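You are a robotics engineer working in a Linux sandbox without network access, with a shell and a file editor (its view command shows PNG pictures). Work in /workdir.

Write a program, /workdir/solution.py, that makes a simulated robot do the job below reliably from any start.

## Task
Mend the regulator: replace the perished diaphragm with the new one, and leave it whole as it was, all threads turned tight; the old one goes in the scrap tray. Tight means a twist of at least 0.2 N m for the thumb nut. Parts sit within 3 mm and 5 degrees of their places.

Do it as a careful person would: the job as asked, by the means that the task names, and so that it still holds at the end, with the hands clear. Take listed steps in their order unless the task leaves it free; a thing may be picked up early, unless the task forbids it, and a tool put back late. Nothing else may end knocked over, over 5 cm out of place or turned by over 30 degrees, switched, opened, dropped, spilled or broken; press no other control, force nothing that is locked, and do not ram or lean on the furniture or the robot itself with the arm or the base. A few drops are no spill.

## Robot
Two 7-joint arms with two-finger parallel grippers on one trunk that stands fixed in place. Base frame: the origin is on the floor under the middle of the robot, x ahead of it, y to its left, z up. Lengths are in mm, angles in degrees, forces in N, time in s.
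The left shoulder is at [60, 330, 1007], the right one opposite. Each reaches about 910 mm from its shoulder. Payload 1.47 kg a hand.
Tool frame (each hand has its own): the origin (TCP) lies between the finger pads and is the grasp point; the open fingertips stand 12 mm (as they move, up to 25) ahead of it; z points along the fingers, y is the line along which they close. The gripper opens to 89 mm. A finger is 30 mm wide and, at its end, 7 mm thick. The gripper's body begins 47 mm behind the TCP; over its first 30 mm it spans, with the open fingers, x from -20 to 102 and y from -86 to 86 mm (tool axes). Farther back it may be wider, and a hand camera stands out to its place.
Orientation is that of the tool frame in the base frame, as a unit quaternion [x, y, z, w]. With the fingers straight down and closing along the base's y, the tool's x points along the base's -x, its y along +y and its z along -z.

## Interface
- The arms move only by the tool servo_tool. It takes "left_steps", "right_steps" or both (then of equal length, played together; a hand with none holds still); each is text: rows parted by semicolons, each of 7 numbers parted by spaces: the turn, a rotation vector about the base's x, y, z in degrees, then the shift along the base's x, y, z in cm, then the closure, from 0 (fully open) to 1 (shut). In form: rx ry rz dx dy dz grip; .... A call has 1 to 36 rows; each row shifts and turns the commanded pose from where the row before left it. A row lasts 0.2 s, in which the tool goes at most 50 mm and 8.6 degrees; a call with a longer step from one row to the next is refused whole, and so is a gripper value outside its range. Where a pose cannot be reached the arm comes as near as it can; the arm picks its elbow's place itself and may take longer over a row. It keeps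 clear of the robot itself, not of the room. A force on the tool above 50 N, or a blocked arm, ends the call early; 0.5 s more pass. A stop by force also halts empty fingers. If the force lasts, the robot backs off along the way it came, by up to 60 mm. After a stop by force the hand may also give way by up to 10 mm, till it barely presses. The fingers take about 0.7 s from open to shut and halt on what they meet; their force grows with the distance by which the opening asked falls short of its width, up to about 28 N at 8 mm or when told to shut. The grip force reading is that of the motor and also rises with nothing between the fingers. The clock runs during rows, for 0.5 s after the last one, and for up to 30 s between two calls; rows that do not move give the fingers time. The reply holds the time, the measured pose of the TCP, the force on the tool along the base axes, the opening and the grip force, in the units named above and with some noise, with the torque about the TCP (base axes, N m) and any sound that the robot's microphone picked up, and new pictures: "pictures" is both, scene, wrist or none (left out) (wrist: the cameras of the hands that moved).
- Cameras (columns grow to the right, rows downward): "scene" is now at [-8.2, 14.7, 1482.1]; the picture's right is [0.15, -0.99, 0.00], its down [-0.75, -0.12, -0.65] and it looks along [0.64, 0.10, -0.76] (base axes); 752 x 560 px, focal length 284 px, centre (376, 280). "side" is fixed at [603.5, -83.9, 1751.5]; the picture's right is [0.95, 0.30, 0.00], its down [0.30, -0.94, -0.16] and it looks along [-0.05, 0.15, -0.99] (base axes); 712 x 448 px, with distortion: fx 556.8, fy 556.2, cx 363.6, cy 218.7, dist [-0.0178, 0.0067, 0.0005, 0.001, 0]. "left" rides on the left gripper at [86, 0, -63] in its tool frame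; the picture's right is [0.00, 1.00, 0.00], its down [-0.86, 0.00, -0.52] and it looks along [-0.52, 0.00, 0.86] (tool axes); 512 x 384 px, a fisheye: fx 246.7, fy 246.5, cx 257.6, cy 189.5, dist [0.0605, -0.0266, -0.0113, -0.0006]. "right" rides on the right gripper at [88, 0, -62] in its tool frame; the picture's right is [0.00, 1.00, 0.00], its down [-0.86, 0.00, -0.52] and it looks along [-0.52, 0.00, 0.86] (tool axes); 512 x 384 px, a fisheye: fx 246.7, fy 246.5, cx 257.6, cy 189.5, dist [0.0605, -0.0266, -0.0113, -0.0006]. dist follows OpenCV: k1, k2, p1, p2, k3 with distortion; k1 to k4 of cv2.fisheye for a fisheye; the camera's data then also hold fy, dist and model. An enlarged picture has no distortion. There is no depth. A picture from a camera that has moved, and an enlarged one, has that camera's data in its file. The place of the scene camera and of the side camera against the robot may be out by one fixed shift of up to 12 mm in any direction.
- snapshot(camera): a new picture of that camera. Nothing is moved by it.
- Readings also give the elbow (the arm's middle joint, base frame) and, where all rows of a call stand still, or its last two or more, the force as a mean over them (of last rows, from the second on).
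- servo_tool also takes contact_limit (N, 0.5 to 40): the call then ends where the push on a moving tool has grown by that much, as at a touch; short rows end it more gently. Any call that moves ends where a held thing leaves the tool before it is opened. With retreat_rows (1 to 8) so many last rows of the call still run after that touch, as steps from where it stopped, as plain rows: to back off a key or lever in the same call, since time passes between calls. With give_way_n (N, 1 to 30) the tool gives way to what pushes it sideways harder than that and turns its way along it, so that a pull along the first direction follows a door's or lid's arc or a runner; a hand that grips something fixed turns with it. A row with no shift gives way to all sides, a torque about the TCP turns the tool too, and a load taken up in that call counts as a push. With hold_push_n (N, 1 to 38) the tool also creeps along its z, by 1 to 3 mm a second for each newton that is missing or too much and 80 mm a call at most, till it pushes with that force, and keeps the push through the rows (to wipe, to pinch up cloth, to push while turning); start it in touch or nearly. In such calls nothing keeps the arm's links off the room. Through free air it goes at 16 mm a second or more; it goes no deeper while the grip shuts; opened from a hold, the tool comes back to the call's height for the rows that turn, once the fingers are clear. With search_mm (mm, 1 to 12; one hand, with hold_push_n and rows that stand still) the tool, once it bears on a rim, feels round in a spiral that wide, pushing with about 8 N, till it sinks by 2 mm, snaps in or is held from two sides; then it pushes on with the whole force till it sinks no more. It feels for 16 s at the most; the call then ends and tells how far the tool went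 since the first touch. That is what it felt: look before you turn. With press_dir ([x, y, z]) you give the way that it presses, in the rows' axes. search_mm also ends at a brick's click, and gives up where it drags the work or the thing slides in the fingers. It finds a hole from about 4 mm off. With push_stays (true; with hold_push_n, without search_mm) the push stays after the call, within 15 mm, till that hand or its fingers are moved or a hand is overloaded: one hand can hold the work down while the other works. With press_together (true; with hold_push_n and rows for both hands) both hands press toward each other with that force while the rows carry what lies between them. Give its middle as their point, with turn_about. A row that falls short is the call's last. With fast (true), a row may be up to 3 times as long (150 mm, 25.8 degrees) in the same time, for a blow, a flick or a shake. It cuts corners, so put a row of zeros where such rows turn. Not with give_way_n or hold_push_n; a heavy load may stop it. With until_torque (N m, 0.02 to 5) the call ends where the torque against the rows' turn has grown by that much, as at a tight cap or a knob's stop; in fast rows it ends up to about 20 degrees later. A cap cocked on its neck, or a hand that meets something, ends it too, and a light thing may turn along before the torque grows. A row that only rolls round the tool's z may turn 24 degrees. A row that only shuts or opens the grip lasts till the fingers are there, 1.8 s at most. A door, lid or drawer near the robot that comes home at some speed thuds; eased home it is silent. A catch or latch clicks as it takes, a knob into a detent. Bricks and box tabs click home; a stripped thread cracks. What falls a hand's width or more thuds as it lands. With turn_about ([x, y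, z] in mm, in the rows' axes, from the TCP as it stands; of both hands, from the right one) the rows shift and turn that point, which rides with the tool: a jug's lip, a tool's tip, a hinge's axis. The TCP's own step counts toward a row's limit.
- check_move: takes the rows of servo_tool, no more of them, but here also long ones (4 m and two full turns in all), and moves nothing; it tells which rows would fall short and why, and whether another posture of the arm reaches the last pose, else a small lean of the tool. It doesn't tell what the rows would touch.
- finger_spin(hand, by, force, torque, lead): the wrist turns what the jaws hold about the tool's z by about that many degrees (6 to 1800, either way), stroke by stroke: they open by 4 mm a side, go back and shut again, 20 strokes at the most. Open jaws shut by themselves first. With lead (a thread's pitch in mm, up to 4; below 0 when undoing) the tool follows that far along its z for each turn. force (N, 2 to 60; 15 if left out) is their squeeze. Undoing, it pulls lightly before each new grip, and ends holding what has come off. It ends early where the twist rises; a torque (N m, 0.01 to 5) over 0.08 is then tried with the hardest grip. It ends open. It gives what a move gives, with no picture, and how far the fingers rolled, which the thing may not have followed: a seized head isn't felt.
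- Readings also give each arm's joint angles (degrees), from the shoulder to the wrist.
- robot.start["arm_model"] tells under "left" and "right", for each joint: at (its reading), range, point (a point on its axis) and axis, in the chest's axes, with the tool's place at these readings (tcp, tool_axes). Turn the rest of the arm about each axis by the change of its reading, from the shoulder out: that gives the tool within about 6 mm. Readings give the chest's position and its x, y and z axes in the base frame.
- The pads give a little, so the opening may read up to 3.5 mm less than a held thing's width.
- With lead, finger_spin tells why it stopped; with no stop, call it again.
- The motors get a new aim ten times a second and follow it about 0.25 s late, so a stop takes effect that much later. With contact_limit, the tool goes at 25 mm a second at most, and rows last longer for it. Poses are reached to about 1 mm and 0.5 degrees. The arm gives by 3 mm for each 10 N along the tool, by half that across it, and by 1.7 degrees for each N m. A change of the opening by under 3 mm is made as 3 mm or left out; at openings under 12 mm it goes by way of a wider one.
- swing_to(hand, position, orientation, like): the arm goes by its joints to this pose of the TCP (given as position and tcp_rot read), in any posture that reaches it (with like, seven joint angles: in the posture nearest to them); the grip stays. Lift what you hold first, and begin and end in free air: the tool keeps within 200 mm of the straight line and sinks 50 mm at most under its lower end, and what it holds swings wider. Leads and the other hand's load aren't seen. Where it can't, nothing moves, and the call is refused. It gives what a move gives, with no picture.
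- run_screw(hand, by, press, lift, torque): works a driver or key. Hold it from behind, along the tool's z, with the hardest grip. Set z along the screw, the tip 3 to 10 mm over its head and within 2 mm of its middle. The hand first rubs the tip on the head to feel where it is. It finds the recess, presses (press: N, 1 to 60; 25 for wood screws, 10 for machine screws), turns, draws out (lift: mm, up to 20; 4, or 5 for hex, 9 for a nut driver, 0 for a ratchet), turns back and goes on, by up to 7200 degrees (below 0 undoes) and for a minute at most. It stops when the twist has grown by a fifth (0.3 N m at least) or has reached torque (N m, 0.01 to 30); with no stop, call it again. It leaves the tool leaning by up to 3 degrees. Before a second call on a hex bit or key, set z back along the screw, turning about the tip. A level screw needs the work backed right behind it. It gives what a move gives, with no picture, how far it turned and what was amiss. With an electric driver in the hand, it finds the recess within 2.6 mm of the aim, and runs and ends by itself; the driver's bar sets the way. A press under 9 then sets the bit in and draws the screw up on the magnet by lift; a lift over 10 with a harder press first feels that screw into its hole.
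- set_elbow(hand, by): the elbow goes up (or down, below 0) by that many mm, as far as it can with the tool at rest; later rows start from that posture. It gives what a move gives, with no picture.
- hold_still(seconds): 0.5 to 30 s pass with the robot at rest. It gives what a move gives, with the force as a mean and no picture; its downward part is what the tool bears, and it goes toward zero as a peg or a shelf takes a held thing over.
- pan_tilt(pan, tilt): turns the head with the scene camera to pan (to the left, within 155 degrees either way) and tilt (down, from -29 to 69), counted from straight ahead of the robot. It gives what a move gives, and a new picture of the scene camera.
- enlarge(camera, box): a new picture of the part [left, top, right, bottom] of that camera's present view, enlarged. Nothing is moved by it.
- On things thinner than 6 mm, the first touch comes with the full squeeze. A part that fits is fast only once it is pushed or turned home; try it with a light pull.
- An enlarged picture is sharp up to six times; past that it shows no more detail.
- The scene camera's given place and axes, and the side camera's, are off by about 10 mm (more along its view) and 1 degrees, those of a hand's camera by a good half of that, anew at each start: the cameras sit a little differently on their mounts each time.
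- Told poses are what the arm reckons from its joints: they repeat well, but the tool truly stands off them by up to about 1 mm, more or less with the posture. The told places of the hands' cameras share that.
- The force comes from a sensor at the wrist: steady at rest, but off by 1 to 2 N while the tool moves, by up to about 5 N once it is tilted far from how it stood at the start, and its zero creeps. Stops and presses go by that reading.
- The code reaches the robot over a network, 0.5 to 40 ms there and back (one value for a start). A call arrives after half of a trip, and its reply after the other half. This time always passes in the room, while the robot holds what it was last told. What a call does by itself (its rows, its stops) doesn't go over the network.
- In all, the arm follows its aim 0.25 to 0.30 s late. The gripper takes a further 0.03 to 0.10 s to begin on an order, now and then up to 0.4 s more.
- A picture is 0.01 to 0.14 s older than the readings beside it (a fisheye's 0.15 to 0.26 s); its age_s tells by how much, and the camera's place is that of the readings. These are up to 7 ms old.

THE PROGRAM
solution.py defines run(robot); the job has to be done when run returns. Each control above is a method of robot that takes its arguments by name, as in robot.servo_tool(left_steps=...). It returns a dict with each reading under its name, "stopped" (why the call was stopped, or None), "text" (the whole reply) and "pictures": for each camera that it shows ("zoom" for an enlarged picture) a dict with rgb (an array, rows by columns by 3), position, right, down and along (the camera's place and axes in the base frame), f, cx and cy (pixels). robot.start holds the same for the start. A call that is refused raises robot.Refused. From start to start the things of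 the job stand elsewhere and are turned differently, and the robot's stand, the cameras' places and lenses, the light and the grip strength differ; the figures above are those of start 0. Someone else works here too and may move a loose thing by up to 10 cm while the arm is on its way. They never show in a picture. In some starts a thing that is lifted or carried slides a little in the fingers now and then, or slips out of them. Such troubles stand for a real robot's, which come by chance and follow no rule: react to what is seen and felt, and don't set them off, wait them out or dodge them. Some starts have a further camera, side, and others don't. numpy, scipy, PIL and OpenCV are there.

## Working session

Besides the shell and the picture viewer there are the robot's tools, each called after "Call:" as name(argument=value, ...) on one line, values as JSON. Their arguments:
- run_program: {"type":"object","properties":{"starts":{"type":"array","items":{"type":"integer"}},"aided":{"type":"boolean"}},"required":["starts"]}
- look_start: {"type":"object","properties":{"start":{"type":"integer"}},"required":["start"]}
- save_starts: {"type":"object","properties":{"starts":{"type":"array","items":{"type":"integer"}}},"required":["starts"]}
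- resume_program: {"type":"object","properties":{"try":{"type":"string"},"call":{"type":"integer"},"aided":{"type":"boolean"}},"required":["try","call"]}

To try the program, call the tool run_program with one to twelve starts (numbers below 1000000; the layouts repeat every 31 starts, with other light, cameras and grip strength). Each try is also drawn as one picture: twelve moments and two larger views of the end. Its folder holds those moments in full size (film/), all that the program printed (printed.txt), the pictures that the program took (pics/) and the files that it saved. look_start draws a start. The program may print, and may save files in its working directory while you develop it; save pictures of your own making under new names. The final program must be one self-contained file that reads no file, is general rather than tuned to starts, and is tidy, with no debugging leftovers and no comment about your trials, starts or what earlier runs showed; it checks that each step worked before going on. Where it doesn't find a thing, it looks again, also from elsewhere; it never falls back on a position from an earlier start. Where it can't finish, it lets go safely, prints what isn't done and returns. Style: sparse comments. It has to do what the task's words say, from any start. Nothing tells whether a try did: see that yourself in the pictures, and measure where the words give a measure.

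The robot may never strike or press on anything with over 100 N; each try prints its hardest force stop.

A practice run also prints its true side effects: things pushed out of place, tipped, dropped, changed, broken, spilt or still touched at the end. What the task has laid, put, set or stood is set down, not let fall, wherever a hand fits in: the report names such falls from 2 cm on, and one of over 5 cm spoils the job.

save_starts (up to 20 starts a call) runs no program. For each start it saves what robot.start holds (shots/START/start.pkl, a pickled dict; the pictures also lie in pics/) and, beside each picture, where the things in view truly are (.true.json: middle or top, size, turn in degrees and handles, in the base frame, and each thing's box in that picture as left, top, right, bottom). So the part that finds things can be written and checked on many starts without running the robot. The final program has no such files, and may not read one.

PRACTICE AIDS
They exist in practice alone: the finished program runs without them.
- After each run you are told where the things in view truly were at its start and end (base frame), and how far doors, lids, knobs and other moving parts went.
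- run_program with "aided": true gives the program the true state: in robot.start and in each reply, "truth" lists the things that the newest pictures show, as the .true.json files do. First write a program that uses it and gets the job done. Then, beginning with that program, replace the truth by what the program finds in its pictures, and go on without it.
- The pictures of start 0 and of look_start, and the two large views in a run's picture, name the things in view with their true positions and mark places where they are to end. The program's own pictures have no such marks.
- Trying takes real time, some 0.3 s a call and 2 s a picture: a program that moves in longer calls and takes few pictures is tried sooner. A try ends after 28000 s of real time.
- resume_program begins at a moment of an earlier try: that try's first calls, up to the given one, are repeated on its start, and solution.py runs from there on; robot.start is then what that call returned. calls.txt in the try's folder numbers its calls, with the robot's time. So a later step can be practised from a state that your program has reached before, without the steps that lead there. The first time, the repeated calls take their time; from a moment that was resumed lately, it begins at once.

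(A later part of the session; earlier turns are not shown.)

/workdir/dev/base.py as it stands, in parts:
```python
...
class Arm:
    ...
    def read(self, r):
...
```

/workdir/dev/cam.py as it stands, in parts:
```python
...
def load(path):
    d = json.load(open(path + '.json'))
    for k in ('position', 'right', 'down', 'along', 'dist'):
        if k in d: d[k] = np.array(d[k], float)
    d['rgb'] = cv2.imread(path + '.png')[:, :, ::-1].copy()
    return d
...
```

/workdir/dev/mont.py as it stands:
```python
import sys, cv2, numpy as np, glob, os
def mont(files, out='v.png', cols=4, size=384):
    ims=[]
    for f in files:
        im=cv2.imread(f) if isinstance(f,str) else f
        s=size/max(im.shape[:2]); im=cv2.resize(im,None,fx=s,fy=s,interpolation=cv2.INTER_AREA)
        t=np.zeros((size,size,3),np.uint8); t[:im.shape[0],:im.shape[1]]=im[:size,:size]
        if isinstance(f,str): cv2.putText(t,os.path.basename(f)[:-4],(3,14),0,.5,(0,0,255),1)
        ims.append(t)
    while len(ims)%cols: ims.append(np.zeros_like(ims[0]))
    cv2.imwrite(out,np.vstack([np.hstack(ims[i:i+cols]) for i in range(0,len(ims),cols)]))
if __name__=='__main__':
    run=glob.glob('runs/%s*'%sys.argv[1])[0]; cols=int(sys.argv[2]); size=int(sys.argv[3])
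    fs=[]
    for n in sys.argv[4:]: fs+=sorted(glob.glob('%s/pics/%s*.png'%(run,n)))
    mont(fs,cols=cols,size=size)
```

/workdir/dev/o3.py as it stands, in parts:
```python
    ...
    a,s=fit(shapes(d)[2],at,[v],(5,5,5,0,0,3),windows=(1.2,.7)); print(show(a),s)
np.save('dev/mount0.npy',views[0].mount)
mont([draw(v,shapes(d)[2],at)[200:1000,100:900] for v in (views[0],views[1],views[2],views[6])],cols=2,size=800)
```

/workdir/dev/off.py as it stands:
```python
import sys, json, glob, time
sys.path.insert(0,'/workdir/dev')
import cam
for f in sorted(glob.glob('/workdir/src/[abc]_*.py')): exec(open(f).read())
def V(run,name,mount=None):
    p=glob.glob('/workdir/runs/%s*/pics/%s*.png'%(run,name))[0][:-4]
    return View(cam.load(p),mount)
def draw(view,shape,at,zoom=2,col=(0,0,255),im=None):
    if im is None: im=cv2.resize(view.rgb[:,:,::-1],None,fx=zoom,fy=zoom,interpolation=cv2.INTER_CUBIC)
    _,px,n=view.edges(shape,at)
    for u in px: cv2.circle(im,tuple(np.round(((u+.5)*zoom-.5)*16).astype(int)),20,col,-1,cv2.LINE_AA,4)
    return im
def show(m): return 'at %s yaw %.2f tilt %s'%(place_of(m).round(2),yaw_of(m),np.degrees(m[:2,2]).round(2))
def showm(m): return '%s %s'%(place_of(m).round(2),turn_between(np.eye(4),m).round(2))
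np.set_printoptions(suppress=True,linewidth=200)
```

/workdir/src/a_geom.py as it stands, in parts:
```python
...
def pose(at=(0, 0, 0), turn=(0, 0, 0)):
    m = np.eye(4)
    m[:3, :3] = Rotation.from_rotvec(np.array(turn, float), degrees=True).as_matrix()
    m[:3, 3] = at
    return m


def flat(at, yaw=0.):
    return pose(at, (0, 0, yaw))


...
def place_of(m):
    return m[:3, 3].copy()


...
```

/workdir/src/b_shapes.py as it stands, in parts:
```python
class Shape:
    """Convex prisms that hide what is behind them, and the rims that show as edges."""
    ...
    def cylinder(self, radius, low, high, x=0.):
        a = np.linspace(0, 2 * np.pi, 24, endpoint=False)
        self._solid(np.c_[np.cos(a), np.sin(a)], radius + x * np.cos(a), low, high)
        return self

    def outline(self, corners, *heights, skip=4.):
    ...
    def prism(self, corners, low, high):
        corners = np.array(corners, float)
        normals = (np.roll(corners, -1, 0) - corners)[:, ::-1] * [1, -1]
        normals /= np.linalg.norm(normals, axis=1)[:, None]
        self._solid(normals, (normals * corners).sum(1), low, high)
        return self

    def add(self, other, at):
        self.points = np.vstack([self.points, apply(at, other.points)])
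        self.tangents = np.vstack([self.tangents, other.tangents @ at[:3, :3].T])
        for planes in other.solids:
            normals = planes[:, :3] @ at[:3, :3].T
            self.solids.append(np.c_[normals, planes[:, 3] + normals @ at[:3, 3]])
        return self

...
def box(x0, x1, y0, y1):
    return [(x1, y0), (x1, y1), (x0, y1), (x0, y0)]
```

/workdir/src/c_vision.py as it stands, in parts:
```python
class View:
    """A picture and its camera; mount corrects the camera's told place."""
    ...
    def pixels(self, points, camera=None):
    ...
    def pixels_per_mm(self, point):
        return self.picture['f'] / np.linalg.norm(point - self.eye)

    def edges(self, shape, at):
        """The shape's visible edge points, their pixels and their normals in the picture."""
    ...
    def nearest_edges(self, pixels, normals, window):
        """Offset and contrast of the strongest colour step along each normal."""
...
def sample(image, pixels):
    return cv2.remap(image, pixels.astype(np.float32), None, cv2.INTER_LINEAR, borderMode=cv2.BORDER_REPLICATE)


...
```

View /workdir/v.png

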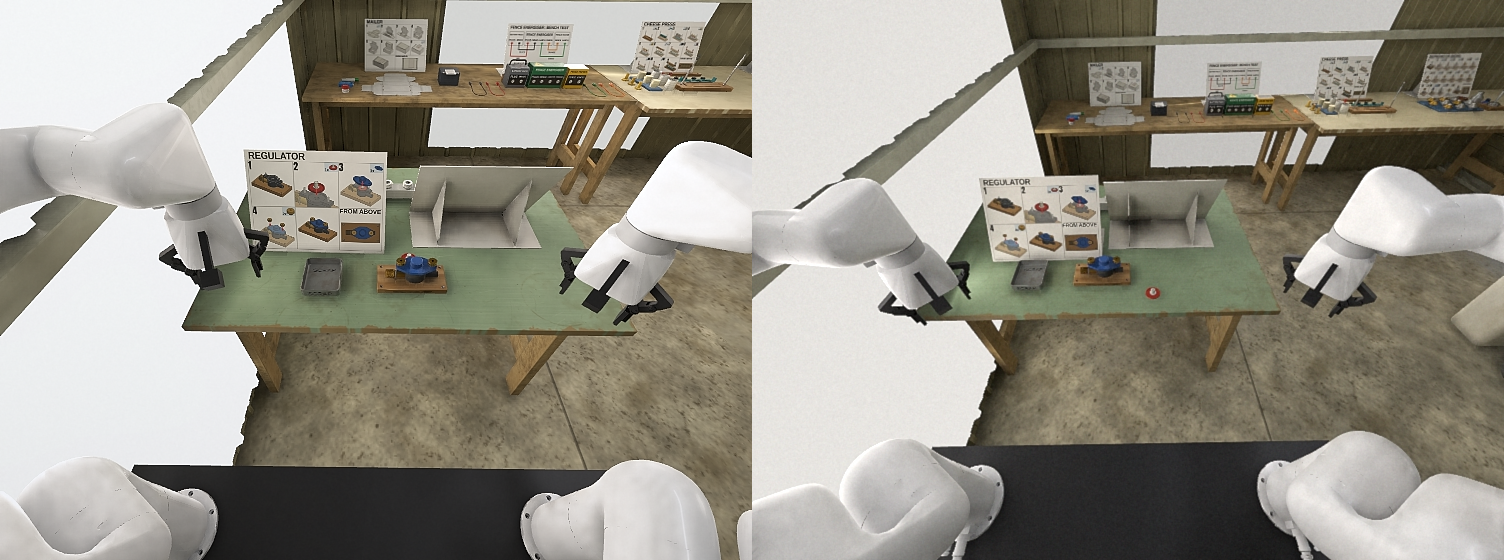

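View /workdir/v2.png

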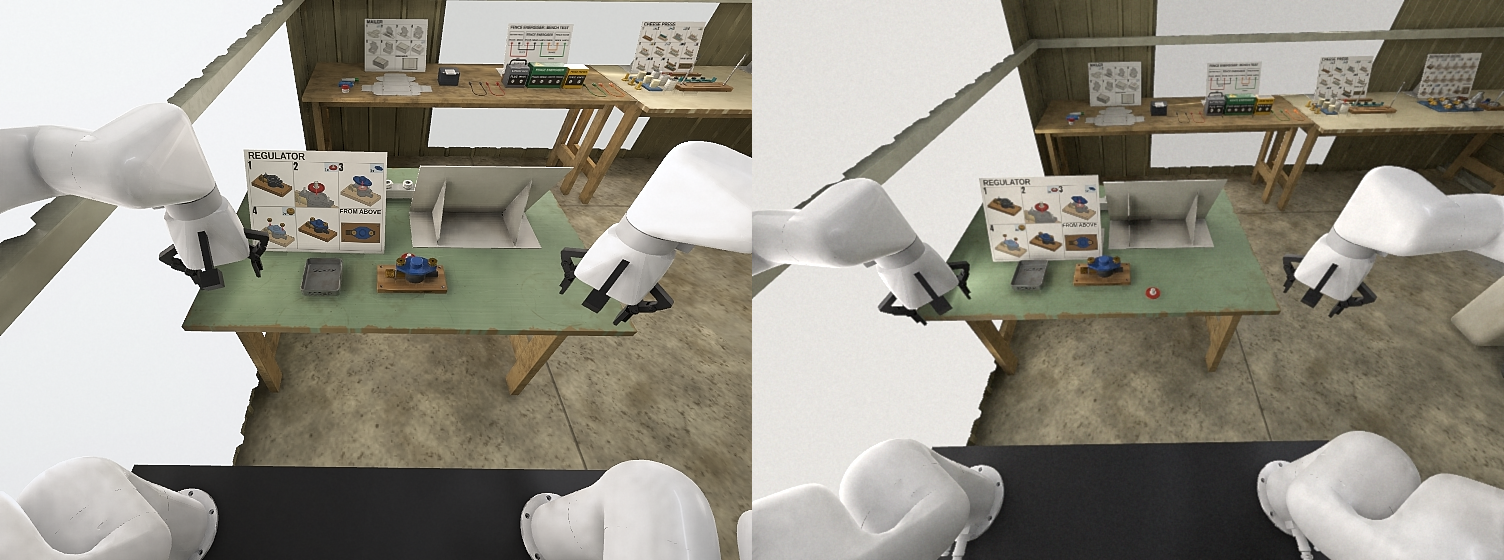

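```bash
cd /workdir && sed -i "s#run=glob.glob('runs/%s\*'%sys.argv\[1\])\[0\]#run=sorted(glob.glob('runs/%s*'%sys.argv[1]),key=len)[0]#" dev/mont.py && sed -i "s#p=glob.glob('/workdir/runs/%s\*/pics/%s\*.png'%(run,name))\[0\]\[:-4\]#p=sorted(glob.glob('/workdir/runs/%s*/pics/%s*.png'%(run,name)),key=len)[0][:-4]#" dev/off.py && python3 dev/mont.py 013_start1 4 480 036_left 038_left 041_left 044_left && python3 - <<'E'
import cv2,numpy as np
ims=[cv2.imread(f'/workdir/runs/013_start{s}/pics/004_zoom.png') for s in (0,1,2,3,4,5,6,8,9,10,13,15)]
print(ims[0].shape)
ims=[cv2.resize(i,(640,256),interpolation=cv2.INTER_AREA) for i in ims]
top=cv2.imread('/workdir/v.png')[:360]
cv2.imwrite('/workdir/v.png',np.vstack([top]+[np.hstack(ims[i:i+3]) for i in range(0,12,3)]))
E
```

```text
[ WARN:0@0.009] global loadsave.cpp:275 findDecoder imread_('/workdir/runs/013_start0/pics/004_zoom.png'): can't open/read file: check file path/integrity
[ WARN:0@0.043] global loadsave.cpp:275 findDecoder imread_('/workdir/runs/013_start3/pics/004_zoom.png'): can't open/read file: check file path/integrity
[ WARN:0@0.043] global loadsave.cpp:275 findDecoder imread_('/workdir/runs/013_start4/pics/004_zoom.png'): can't open/read file: check file path/integrity
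[ WARN:0@0.059] global loadsave.cpp:275 findDecoder imread_('/workdir/runs/013_start6/pics/004_zoom.png'): can't open/read file: check file path/integrity
[ WARN:0@0.092] global loadsave.cpp:275 findDecoder imread_('/workdir/runs/013_start10/pics/004_zoom.png'): can't open/read file: check file path/integrity
Traceback (most recent call last):
  File "<stdin>", line 3, in <module>
AttributeError: 'NoneType' object has no attribute 'shape'
```

View /workdir/v.png

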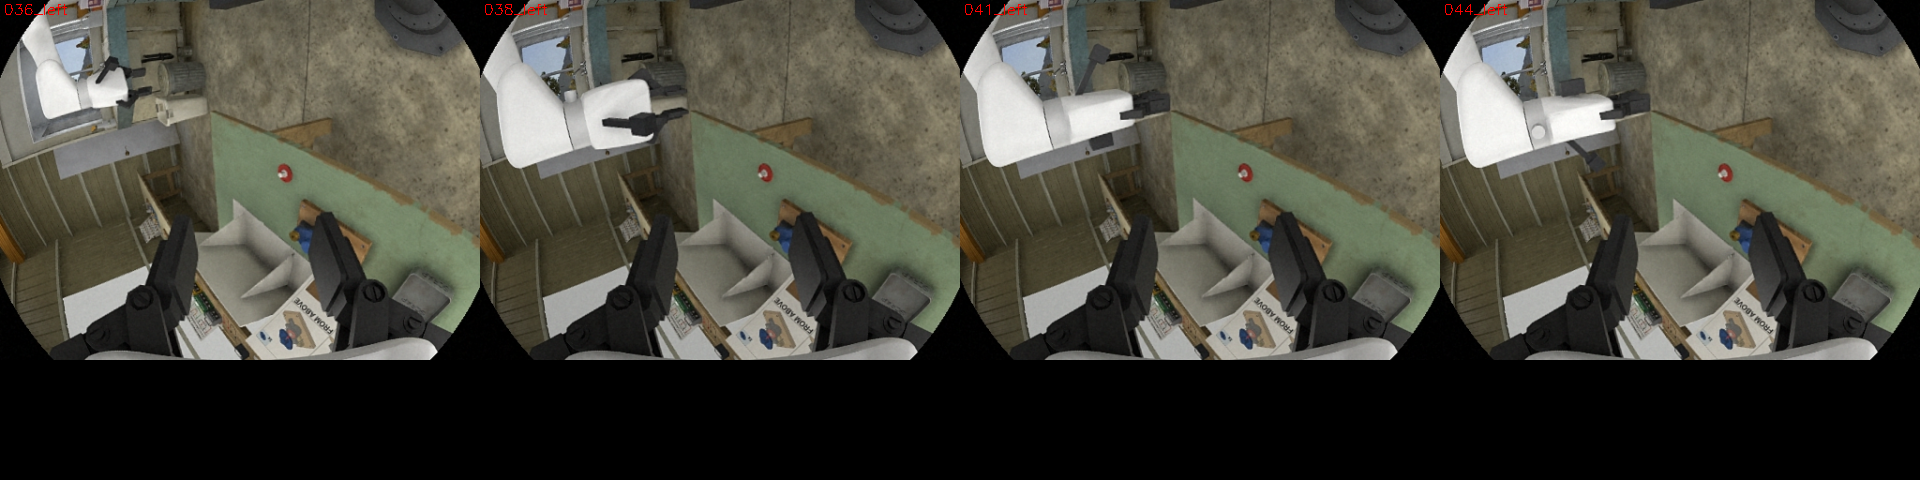

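```bash
cd /workdir && cat > dev/o5.py <<'E'
exec(open('/workdir/dev/off.py').read())
ims=[]
for n in ('038','041','044'):
    v=V('013_start1',n)
    X,Z=np.meshgrid(np.arange(-130,130,.5),np.arange(230,-50,-.5))
    P=np.stack([400.5+X,np.full_like(X,-99.5),979.2+Z],-1)
    im=sample(v.rgb,v.pixels(P))[:,:,::-1].copy()
    for k in range(-100,101,50): cv2.line(im,(260+2*k,0),(260+2*k,560),(0,0,255))
    for k in range(0,201,50): cv2.line(im,(0,460-2*k),(520,460-2*k),(0,0,255))
    ims.append(im)
top=np.hstack(ims)
zs=[]
for s in (0,1,2,3,4,5,6,8,9,10,13,15):
    zs.append(cv2.imread(sorted(glob.glob(f'runs/013_start{s}/pics/*_zoom.png'))[0]))
print(zs[0].shape)
zs=[cv2.resize(i,(520,208),interpolation=cv2.INTER_AREA) for i in zs]
cv2.imwrite('v.png',np.vstack([top]+[np.hstack(zs[i:i+3]) for i in range(0,12,3)]))
E
python3 dev/o5.py
```

```text
(560, 752, 3)
```

View /workdir/v.png

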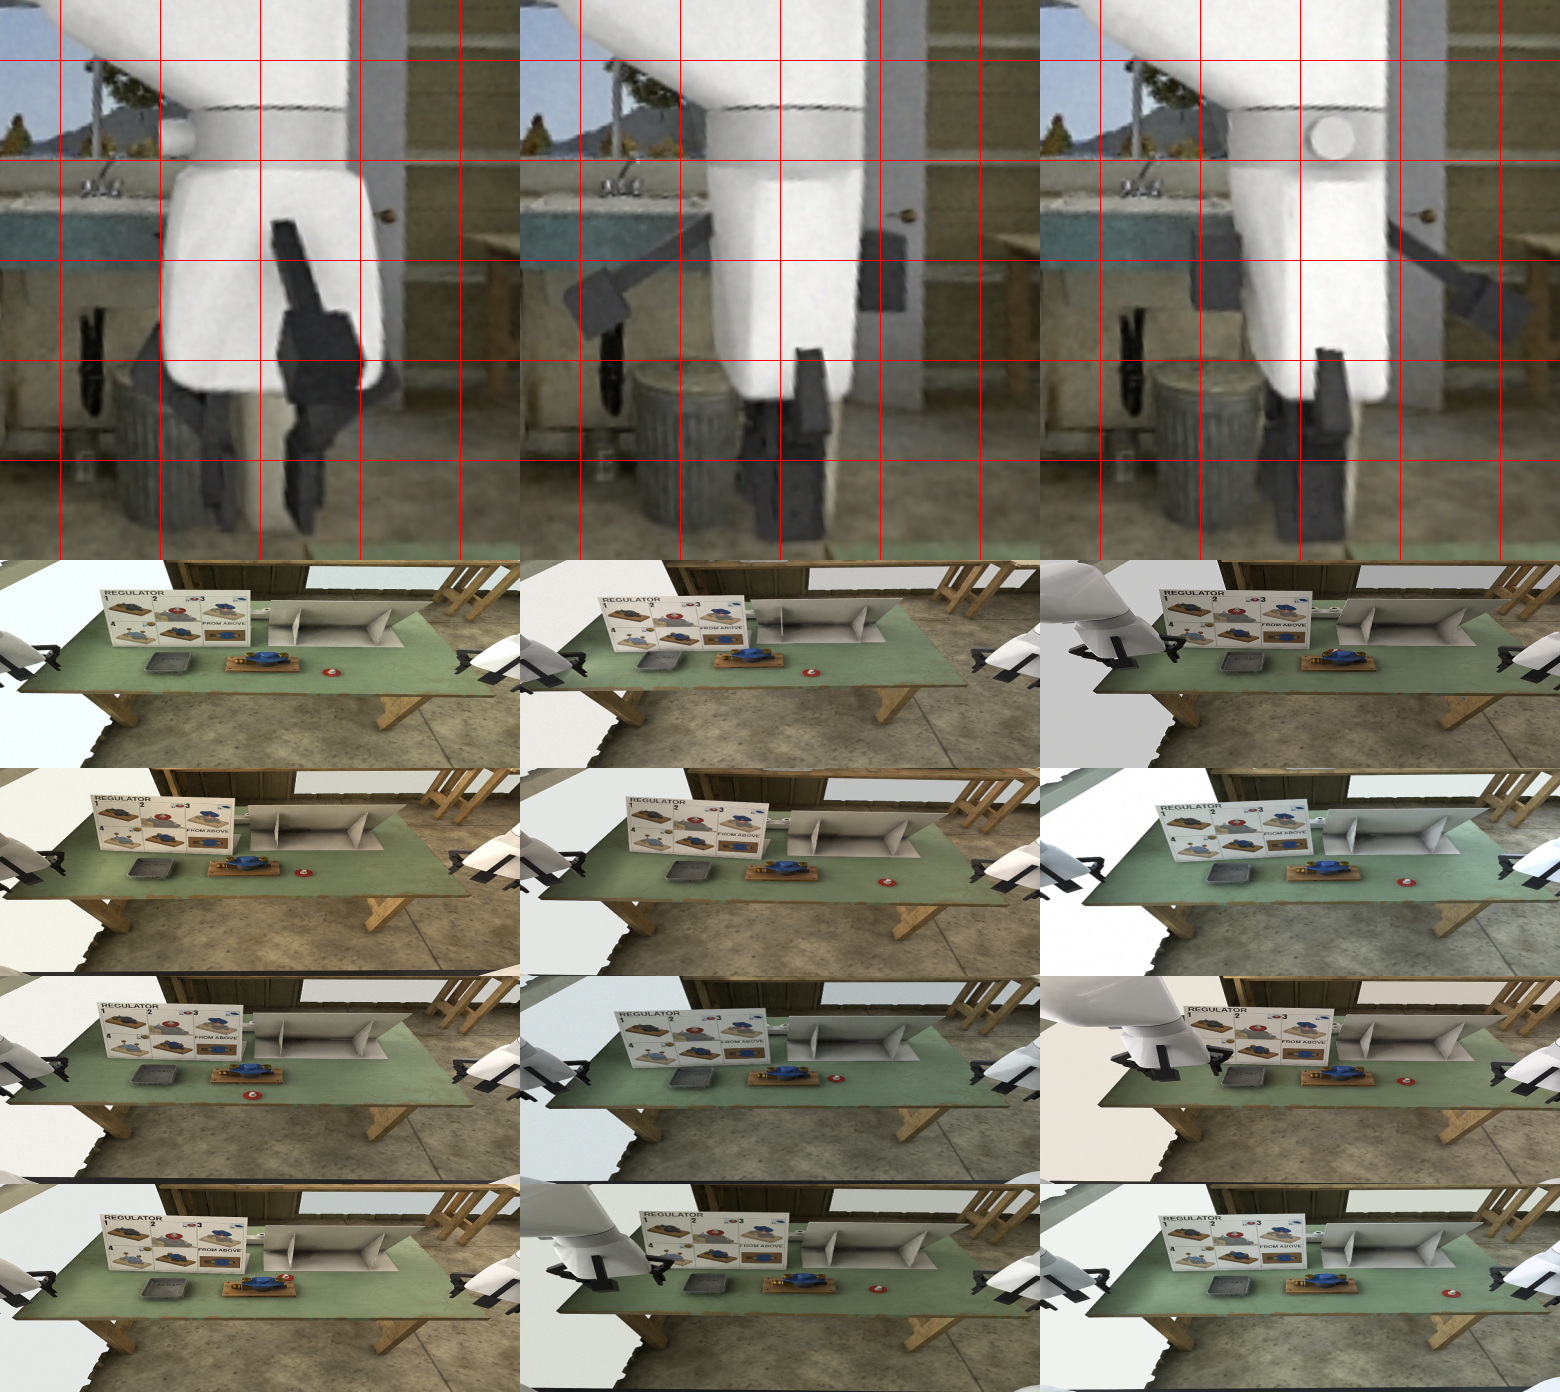

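```bash
cd /workdir && cat >> dev/off.py <<'E'
import pickle
def TR(s):
    T={}
    for f in glob.glob(f'/workdir/shots/{s}/pics/*.true.json'):
        for t in json.load(open(f))['things']: T[t['name']]=np.array(t.get('centre',t.get('top')))
    return T
def ZS(run): return [View(cam.load(p[:-4])) for p in sorted(glob.glob(f'/workdir/runs/{run}/pics/*_zoom.png'))]
S13=(0,1,2,3,4,5,6,8,9,10,13,15)
E
cat > dev/o6.py <<'E'
exec(open('/workdir/dev/off.py').read())
from mont import mont
ims=[]
for s in S13:
    vs=ZS(f'013_start{s}'); T=TR(s); C=T['regulator cover']
    out=[]
    for v in (vs[0],vs[1],vs[6]):
        def col(P,r):
            g=np.stack(np.meshgrid(np.arange(-r,r+1),np.arange(-r,r+1),[0]),-1)[:,:,0]
            return np.median(sample(v.rgb,v.pixels(P+g)).reshape(-1,3),0)
        def hsv(c): return cv2.cvtColor((c/255).astype(np.float32)[None,None],cv2.COLOR_RGB2HSV)[0,0]
        L=[col(np.r_[C[:2]+[-80,-50],740],15),col(C,8)]+([col(T['scrap'],20),col(np.r_[C[:2]+[-260,0],740],20)] if v is vs[0] else [])
        out.append(' '.join('%3d/%.2f/%.2f'%tuple(hsv(c)) for c in L))
    print(s,' | '.join(out))
    ims+=[vs[1].rgb[:,:,::-1],vs[8].rgb[:,:,::-1]]
mont(ims,cols=8,size=240)
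E
python3 dev/o6.py
```

```text
0  88/0.27/0.53 216/0.54/0.44  65/0.11/0.38  47/0.28/0.49 |  82/0.26/0.58 216/0.48/0.60 |  81/0.26/0.54 216/0.52/0.59
1  87/0.22/0.43 218/0.57/0.52  51/0.07/0.41  43/0.25/0.52 |  92/0.22/0.47 218/0.56/0.52 |  95/0.19/0.49 219/0.58/0.54
2  90/0.22/0.39 218/0.67/0.28  39/0.12/0.31  40/0.27/0.40 |  91/0.23/0.54 217/0.52/0.57 |  90/0.23/0.53 217/0.56/0.56
3  73/0.29/0.47 216/0.52/0.37  41/0.22/0.35  38/0.34/0.51 |  86/0.27/0.50 216/0.54/0.52 |  74/0.28/0.46 218/0.50/0.47
4  78/0.25/0.41 218/0.56/0.45  41/0.15/0.34  39/0.30/0.49 |  69/0.25/0.50 219/0.48/0.53 |  78/0.25/0.51 218/0.52/0.54
5 122/0.17/0.47 218/0.64/0.60 167/0.06/0.35  64/0.11/0.45 | 101/0.19/0.48 219/0.59/0.58 |  92/0.20/0.47 220/0.55/0.52
6  85/0.23/0.44 217/0.62/0.41  47/0.12/0.32  43/0.26/0.40 | 102/0.21/0.51 217/0.55/0.57 |  92/0.21/0.44 218/0.54/0.49
8 105/0.20/0.41 217/0.68/0.28 100/0.04/0.29  53/0.18/0.40 | 116/0.17/0.39 219/0.60/0.47 |  95/0.21/0.44 218/0.56/0.49
9  84/0.22/0.44 219/0.63/0.32  39/0.11/0.33  42/0.24/0.44 |  94/0.21/0.49 219/0.55/0.55 |  92/0.21/0.58 219/0.56/0.64
10  80/0.26/0.48 217/0.52/0.44  39/0.16/0.44  41/0.30/0.50 |  83/0.25/0.44 218/0.50/0.49 |  77/0.26/0.51 218/0.51/0.53
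13  91/0.26/0.38 217/0.66/0.27  59/0.12/0.27  48/0.27/0.38 |  76/0.29/0.39 217/0.49/0.40 |  82/0.27/0.40 216/0.52/0.43
15 113/0.19/0.53 218/0.65/0.40 134/0.04/0.36  59/0.14/0.50 | 115/0.20/0.52 216/0.59/0.60 | 101/0.23/0.55 217/0.57/0.60
```

View /workdir/v.png

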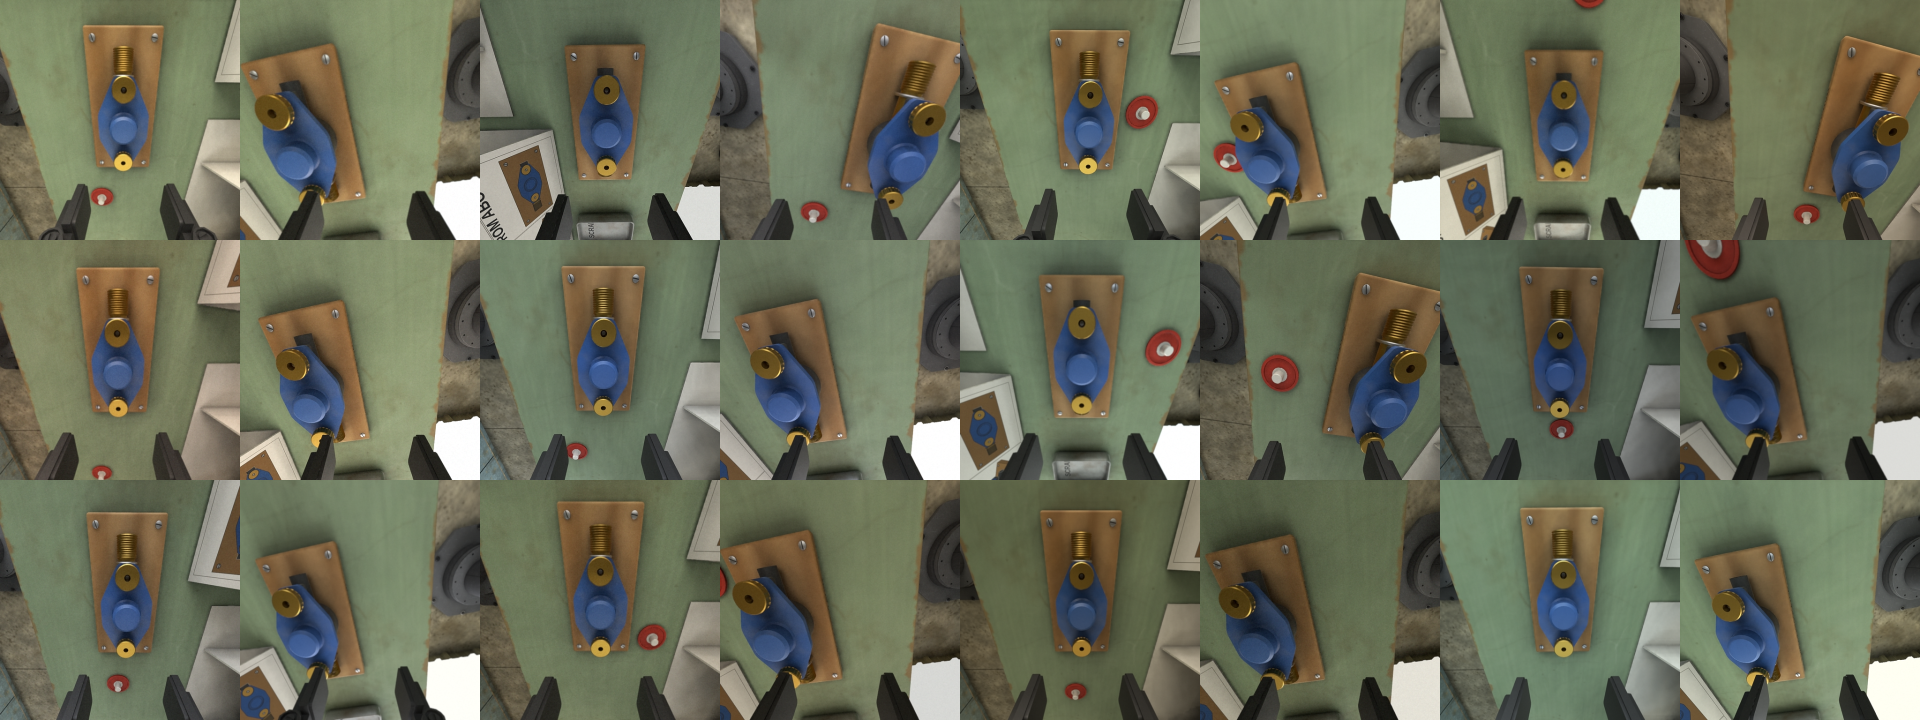

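```bash
cd /workdir && cat >> src/b_shapes.py <<'E'


STUD_X = 44.
FLANGE = 8.
REGULATOR_HEIGHT = 60.
OCTAGON = [(57.2, -11.3), (57.2, 11.3), (16.3, 32.1), (-16.3, 32.1),
           (-57.2, 11.3), (-57.2, -11.3), (-16.3, -32.1), (16.3, -32.1)]
NUT = Shape().ring(12.6, 16).ring(3.1, 16).cylinder(13, 6, 16).cylinder(8, 0, 6)
COVER = (Shape().outline(OCTAGON, 0, FLANGE).prism(OCTAGON, 0, FLANGE)
         .ring(4, FLANGE, x=STUD_X).ring(4, FLANGE, x=-STUD_X)
         .ring(17, 24).cylinder(17, FLANGE, 24).ring(14, 28).cylinder(14, 24, 28))
DIAPHRAGM = (Shape().ring(25.5, 4).ring(21, 4).cylinder(25.5, 0, 2)
             .ring(10, 5).cylinder(10, 0, 5).ring(6, 22).cylinder(6, 0, 22))
BODY = Shape().ring(31.7, 0).ring(27, 0)
WHOLE = Shape().add(COVER, pose()).add(NUT, pose((STUD_X, 0, FLANGE))).add(NUT, pose((-STUD_X, 0, FLANGE)))


def tip_ahead(width):
    return float(np.interp(width, [0, 12, 26, 40, 60, 89], [24.2, 25, 24.9, 24, 20.9, 12]))


def hand_boxes(width):
    """The hand as boxes (x0, x1, y0, y1, z0, z1) in the tool frame."""
    tip, half = tip_ahead(width), width / 2
    boxes = [(-30, 30, -55, 55, -150, -38), (60, 104, -18, 18, -120, -47)]
    for thick, z0, z1 in ((8, tip - 14, tip), (15, tip - 34, tip - 14), (32, tip - 48, tip - 34), (52, -65, tip - 48)):
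        boxes += [(-16, 16, half - 0.7, half + thick, z0, z1), (-16, 16, -half - thick, 0.7 - half, z0, z1)]
    return boxes


def hand_shape(width):
    shape = Shape()
    for x0, x1, y0, y1, z0, z1 in hand_boxes(width)[2:]:
        shape.prism(box(x0, x1, y0, y1), z0, z1 + 1)
    return shape
E
cat > dev/o7.py <<'E'
exec(open('/workdir/dev/off.py').read())
from mont import mont
m0=np.load('dev/mount0.npy')
def tint(v,P):
    c=sample(v.rgb,v.pixels(np.array(P,float))[None]).astype(float)[0]+8
    return np.round(np.median(np.log(c[:,[0,2]]/c[:,[1]]),0),2)
def ring(c,r,z): return [[c[0]+r*np.cos(a),c[1]+r*np.sin(a),z] for a in np.arange(0,6.28,.2)]
v=V('008','216',m0); C=(654.6,-21)
print('bench',tint(v,ring((600,-20),5,740)),'old',tint(v,ring(C,16,798)),'body',tint(v,ring(C,29.5,800)),'wood',tint(v,ring((688,20),5,760)),'stem',tint(v,ring(C,3,817)))
v=V('009','299',m0); print('bench',tint(v,ring((595,-10),5,740)),'red',tint(v,ring(C,16,798)))
v=V('008','004',m0); print('bench',tint(v,ring((580,-10),5,740)),'blue',tint(v,ring(C,10,828)),tint(v,ring(C,25,808)),'brass',tint(v,ring((654.6,23),8,824)),tint(v,ring((654.6,-65),8,824)))
v=V('008','028',m0); print('brass',tint(v,ring((654.6,-65),8,824)))
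def dims(build,d,cases,free,iters=2):
    d=np.array(d,float)
    ats=[a for v,a in cases]
    def cost(d):
        sh=build(*d); tot=0;n=0
        for (v,_),at in zip(cases,ats):
            p,px,nn=v.edges(sh,at); sc=v.pixels_per_mm(place_of(at)); o,c=v.nearest_edges(px,nn,1.*sc)
            w=np.clip((c-.5)/2.5,0,1); tot+=(w*np.exp(-.5*(o/sc/.25)**2)).sum(); n+=len(p)
        return tot/n
    for it in range(iters):
        ats=[fit(build(*d),a,[v],free)[0] for (v,_),a in zip(cases,ats)]
        for k in range(len(d)):
            ds=np.arange(-1.5,1.51,.1); cs=[cost(d+e*np.eye(len(d))[k]) for e in ds]; d[k]+=ds[np.argmax(cs)]
        print(d.round(2),round(cost(d),3))
    for (v,_),a in zip(cases,ats):
        a,s=fit(build(*d),a,[v],free); print('  ',show(a),round(s,2)); ims.append(draw(v,build(*d),a))
ims=[]
dia=lambda r,z,r2,z2,r3,z3,r4: Shape().ring(r,z).ring(r2,z2).cylinder(25.5,0,2).ring(r3,z3).cylinder(10,0,4).ring(r4,22).cylinder(6,0,22)
dims(dia,[25.5,4,21,4,10,5,6],[(V('009','265',m0),flat((607.6,-197.5,740))),(V('009','273',m0),flat((607.6,-197.5,740))),(V('009','299',m0),flat((654.6,-21,795))),(V('008','216',m0),flat((654.6,-21,795)))],(3,3,0,0,0,0),3)
dims(lambda a,b,c,z:Shape().ring(a,0).ring(b,0).ring(c,z,x=44).ring(c,z,x=-44),[31.7,27,2.2,17.5],[(V('009','261',m0),flat((654.6,-21,800),-90)),(V('009','299',m0),flat((654.6,-21,800),-90)),(V('008','216',m0),flat((654.6,-21,800),-90))],(3,3,0,0,0,2))
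dims(lambda r,x:Shape().outline(OCTAGON,0,8).prism(OCTAGON,0,8).ring(r,8,x=x).ring(r,8,x=-x).ring(17,24).cylinder(17,8,24).ring(14,28).cylinder(14,24,28),[4,44],[(V('009','303',m0),flat((550.6,89,740),-90)),(V('008','212',m0),flat((550.6,89,740),-90))],(3,3,0,0,0,2))
mont(ims,cols=3,size=600)
E
python3 dev/o7.py
```

```text
bench [-0.06 -0.29] old [ 0.08 -0.16] body [ 0.   -0.06] wood [ 0.26 -0.43] stem [ 0.03 -0.11]
bench [-0.08 -0.28] red [ 1.   -0.26]
bench [-0.08 -0.3 ] blue [-0.35  0.38] [-0.29  0.35] brass [ 0.23 -0.83] [ 0.23 -0.84]
brass [ 0.19 -0.81]
[25.8  4.1 22.1  5.  10.1  6.   6.6] 0.727
[25.8  4.2 22.1  5.  10.2  5.9  6.4] 0.801
[25.7  4.5 22.1  5.  10.2  5.9  6.3] 0.813
   at [ 607.8 -197.9  740. ] yaw 0.00 tilt [0. 0.] 0.96
   at [ 607.71 -198.3   740.  ] yaw 0.00 tilt [0. 0.] 0.88
   at [653.62 -21.08 795.  ] yaw 0.00 tilt [0. 0.] 0.95
   at [654.84 -21.95 795.  ] yaw 0.00 tilt [0. 0.] 0.94
[32.1 27.1  2.1 17.8] 0.469
[32.1 27.3  2.1 17.7] 0.574
   at [654.25 -21.   800.  ] yaw -90.48 tilt [0. 0.] 0.79
   at [654.27 -20.98 800.  ] yaw -90.69 tilt [0. 0.] 0.64
   at [654.86 -22.01 800.  ] yaw -90.67 tilt [0. 0.] 0.77
[ 3.6 44.3] 0.631
[ 3.5 44.4] 0.641
   at [550.42  88.49 740.  ] yaw -90.32 tilt [0. 0.] 0.92
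   at [550.29  87.83 740.  ] yaw -90.39 tilt [0. 0.] 0.9
```

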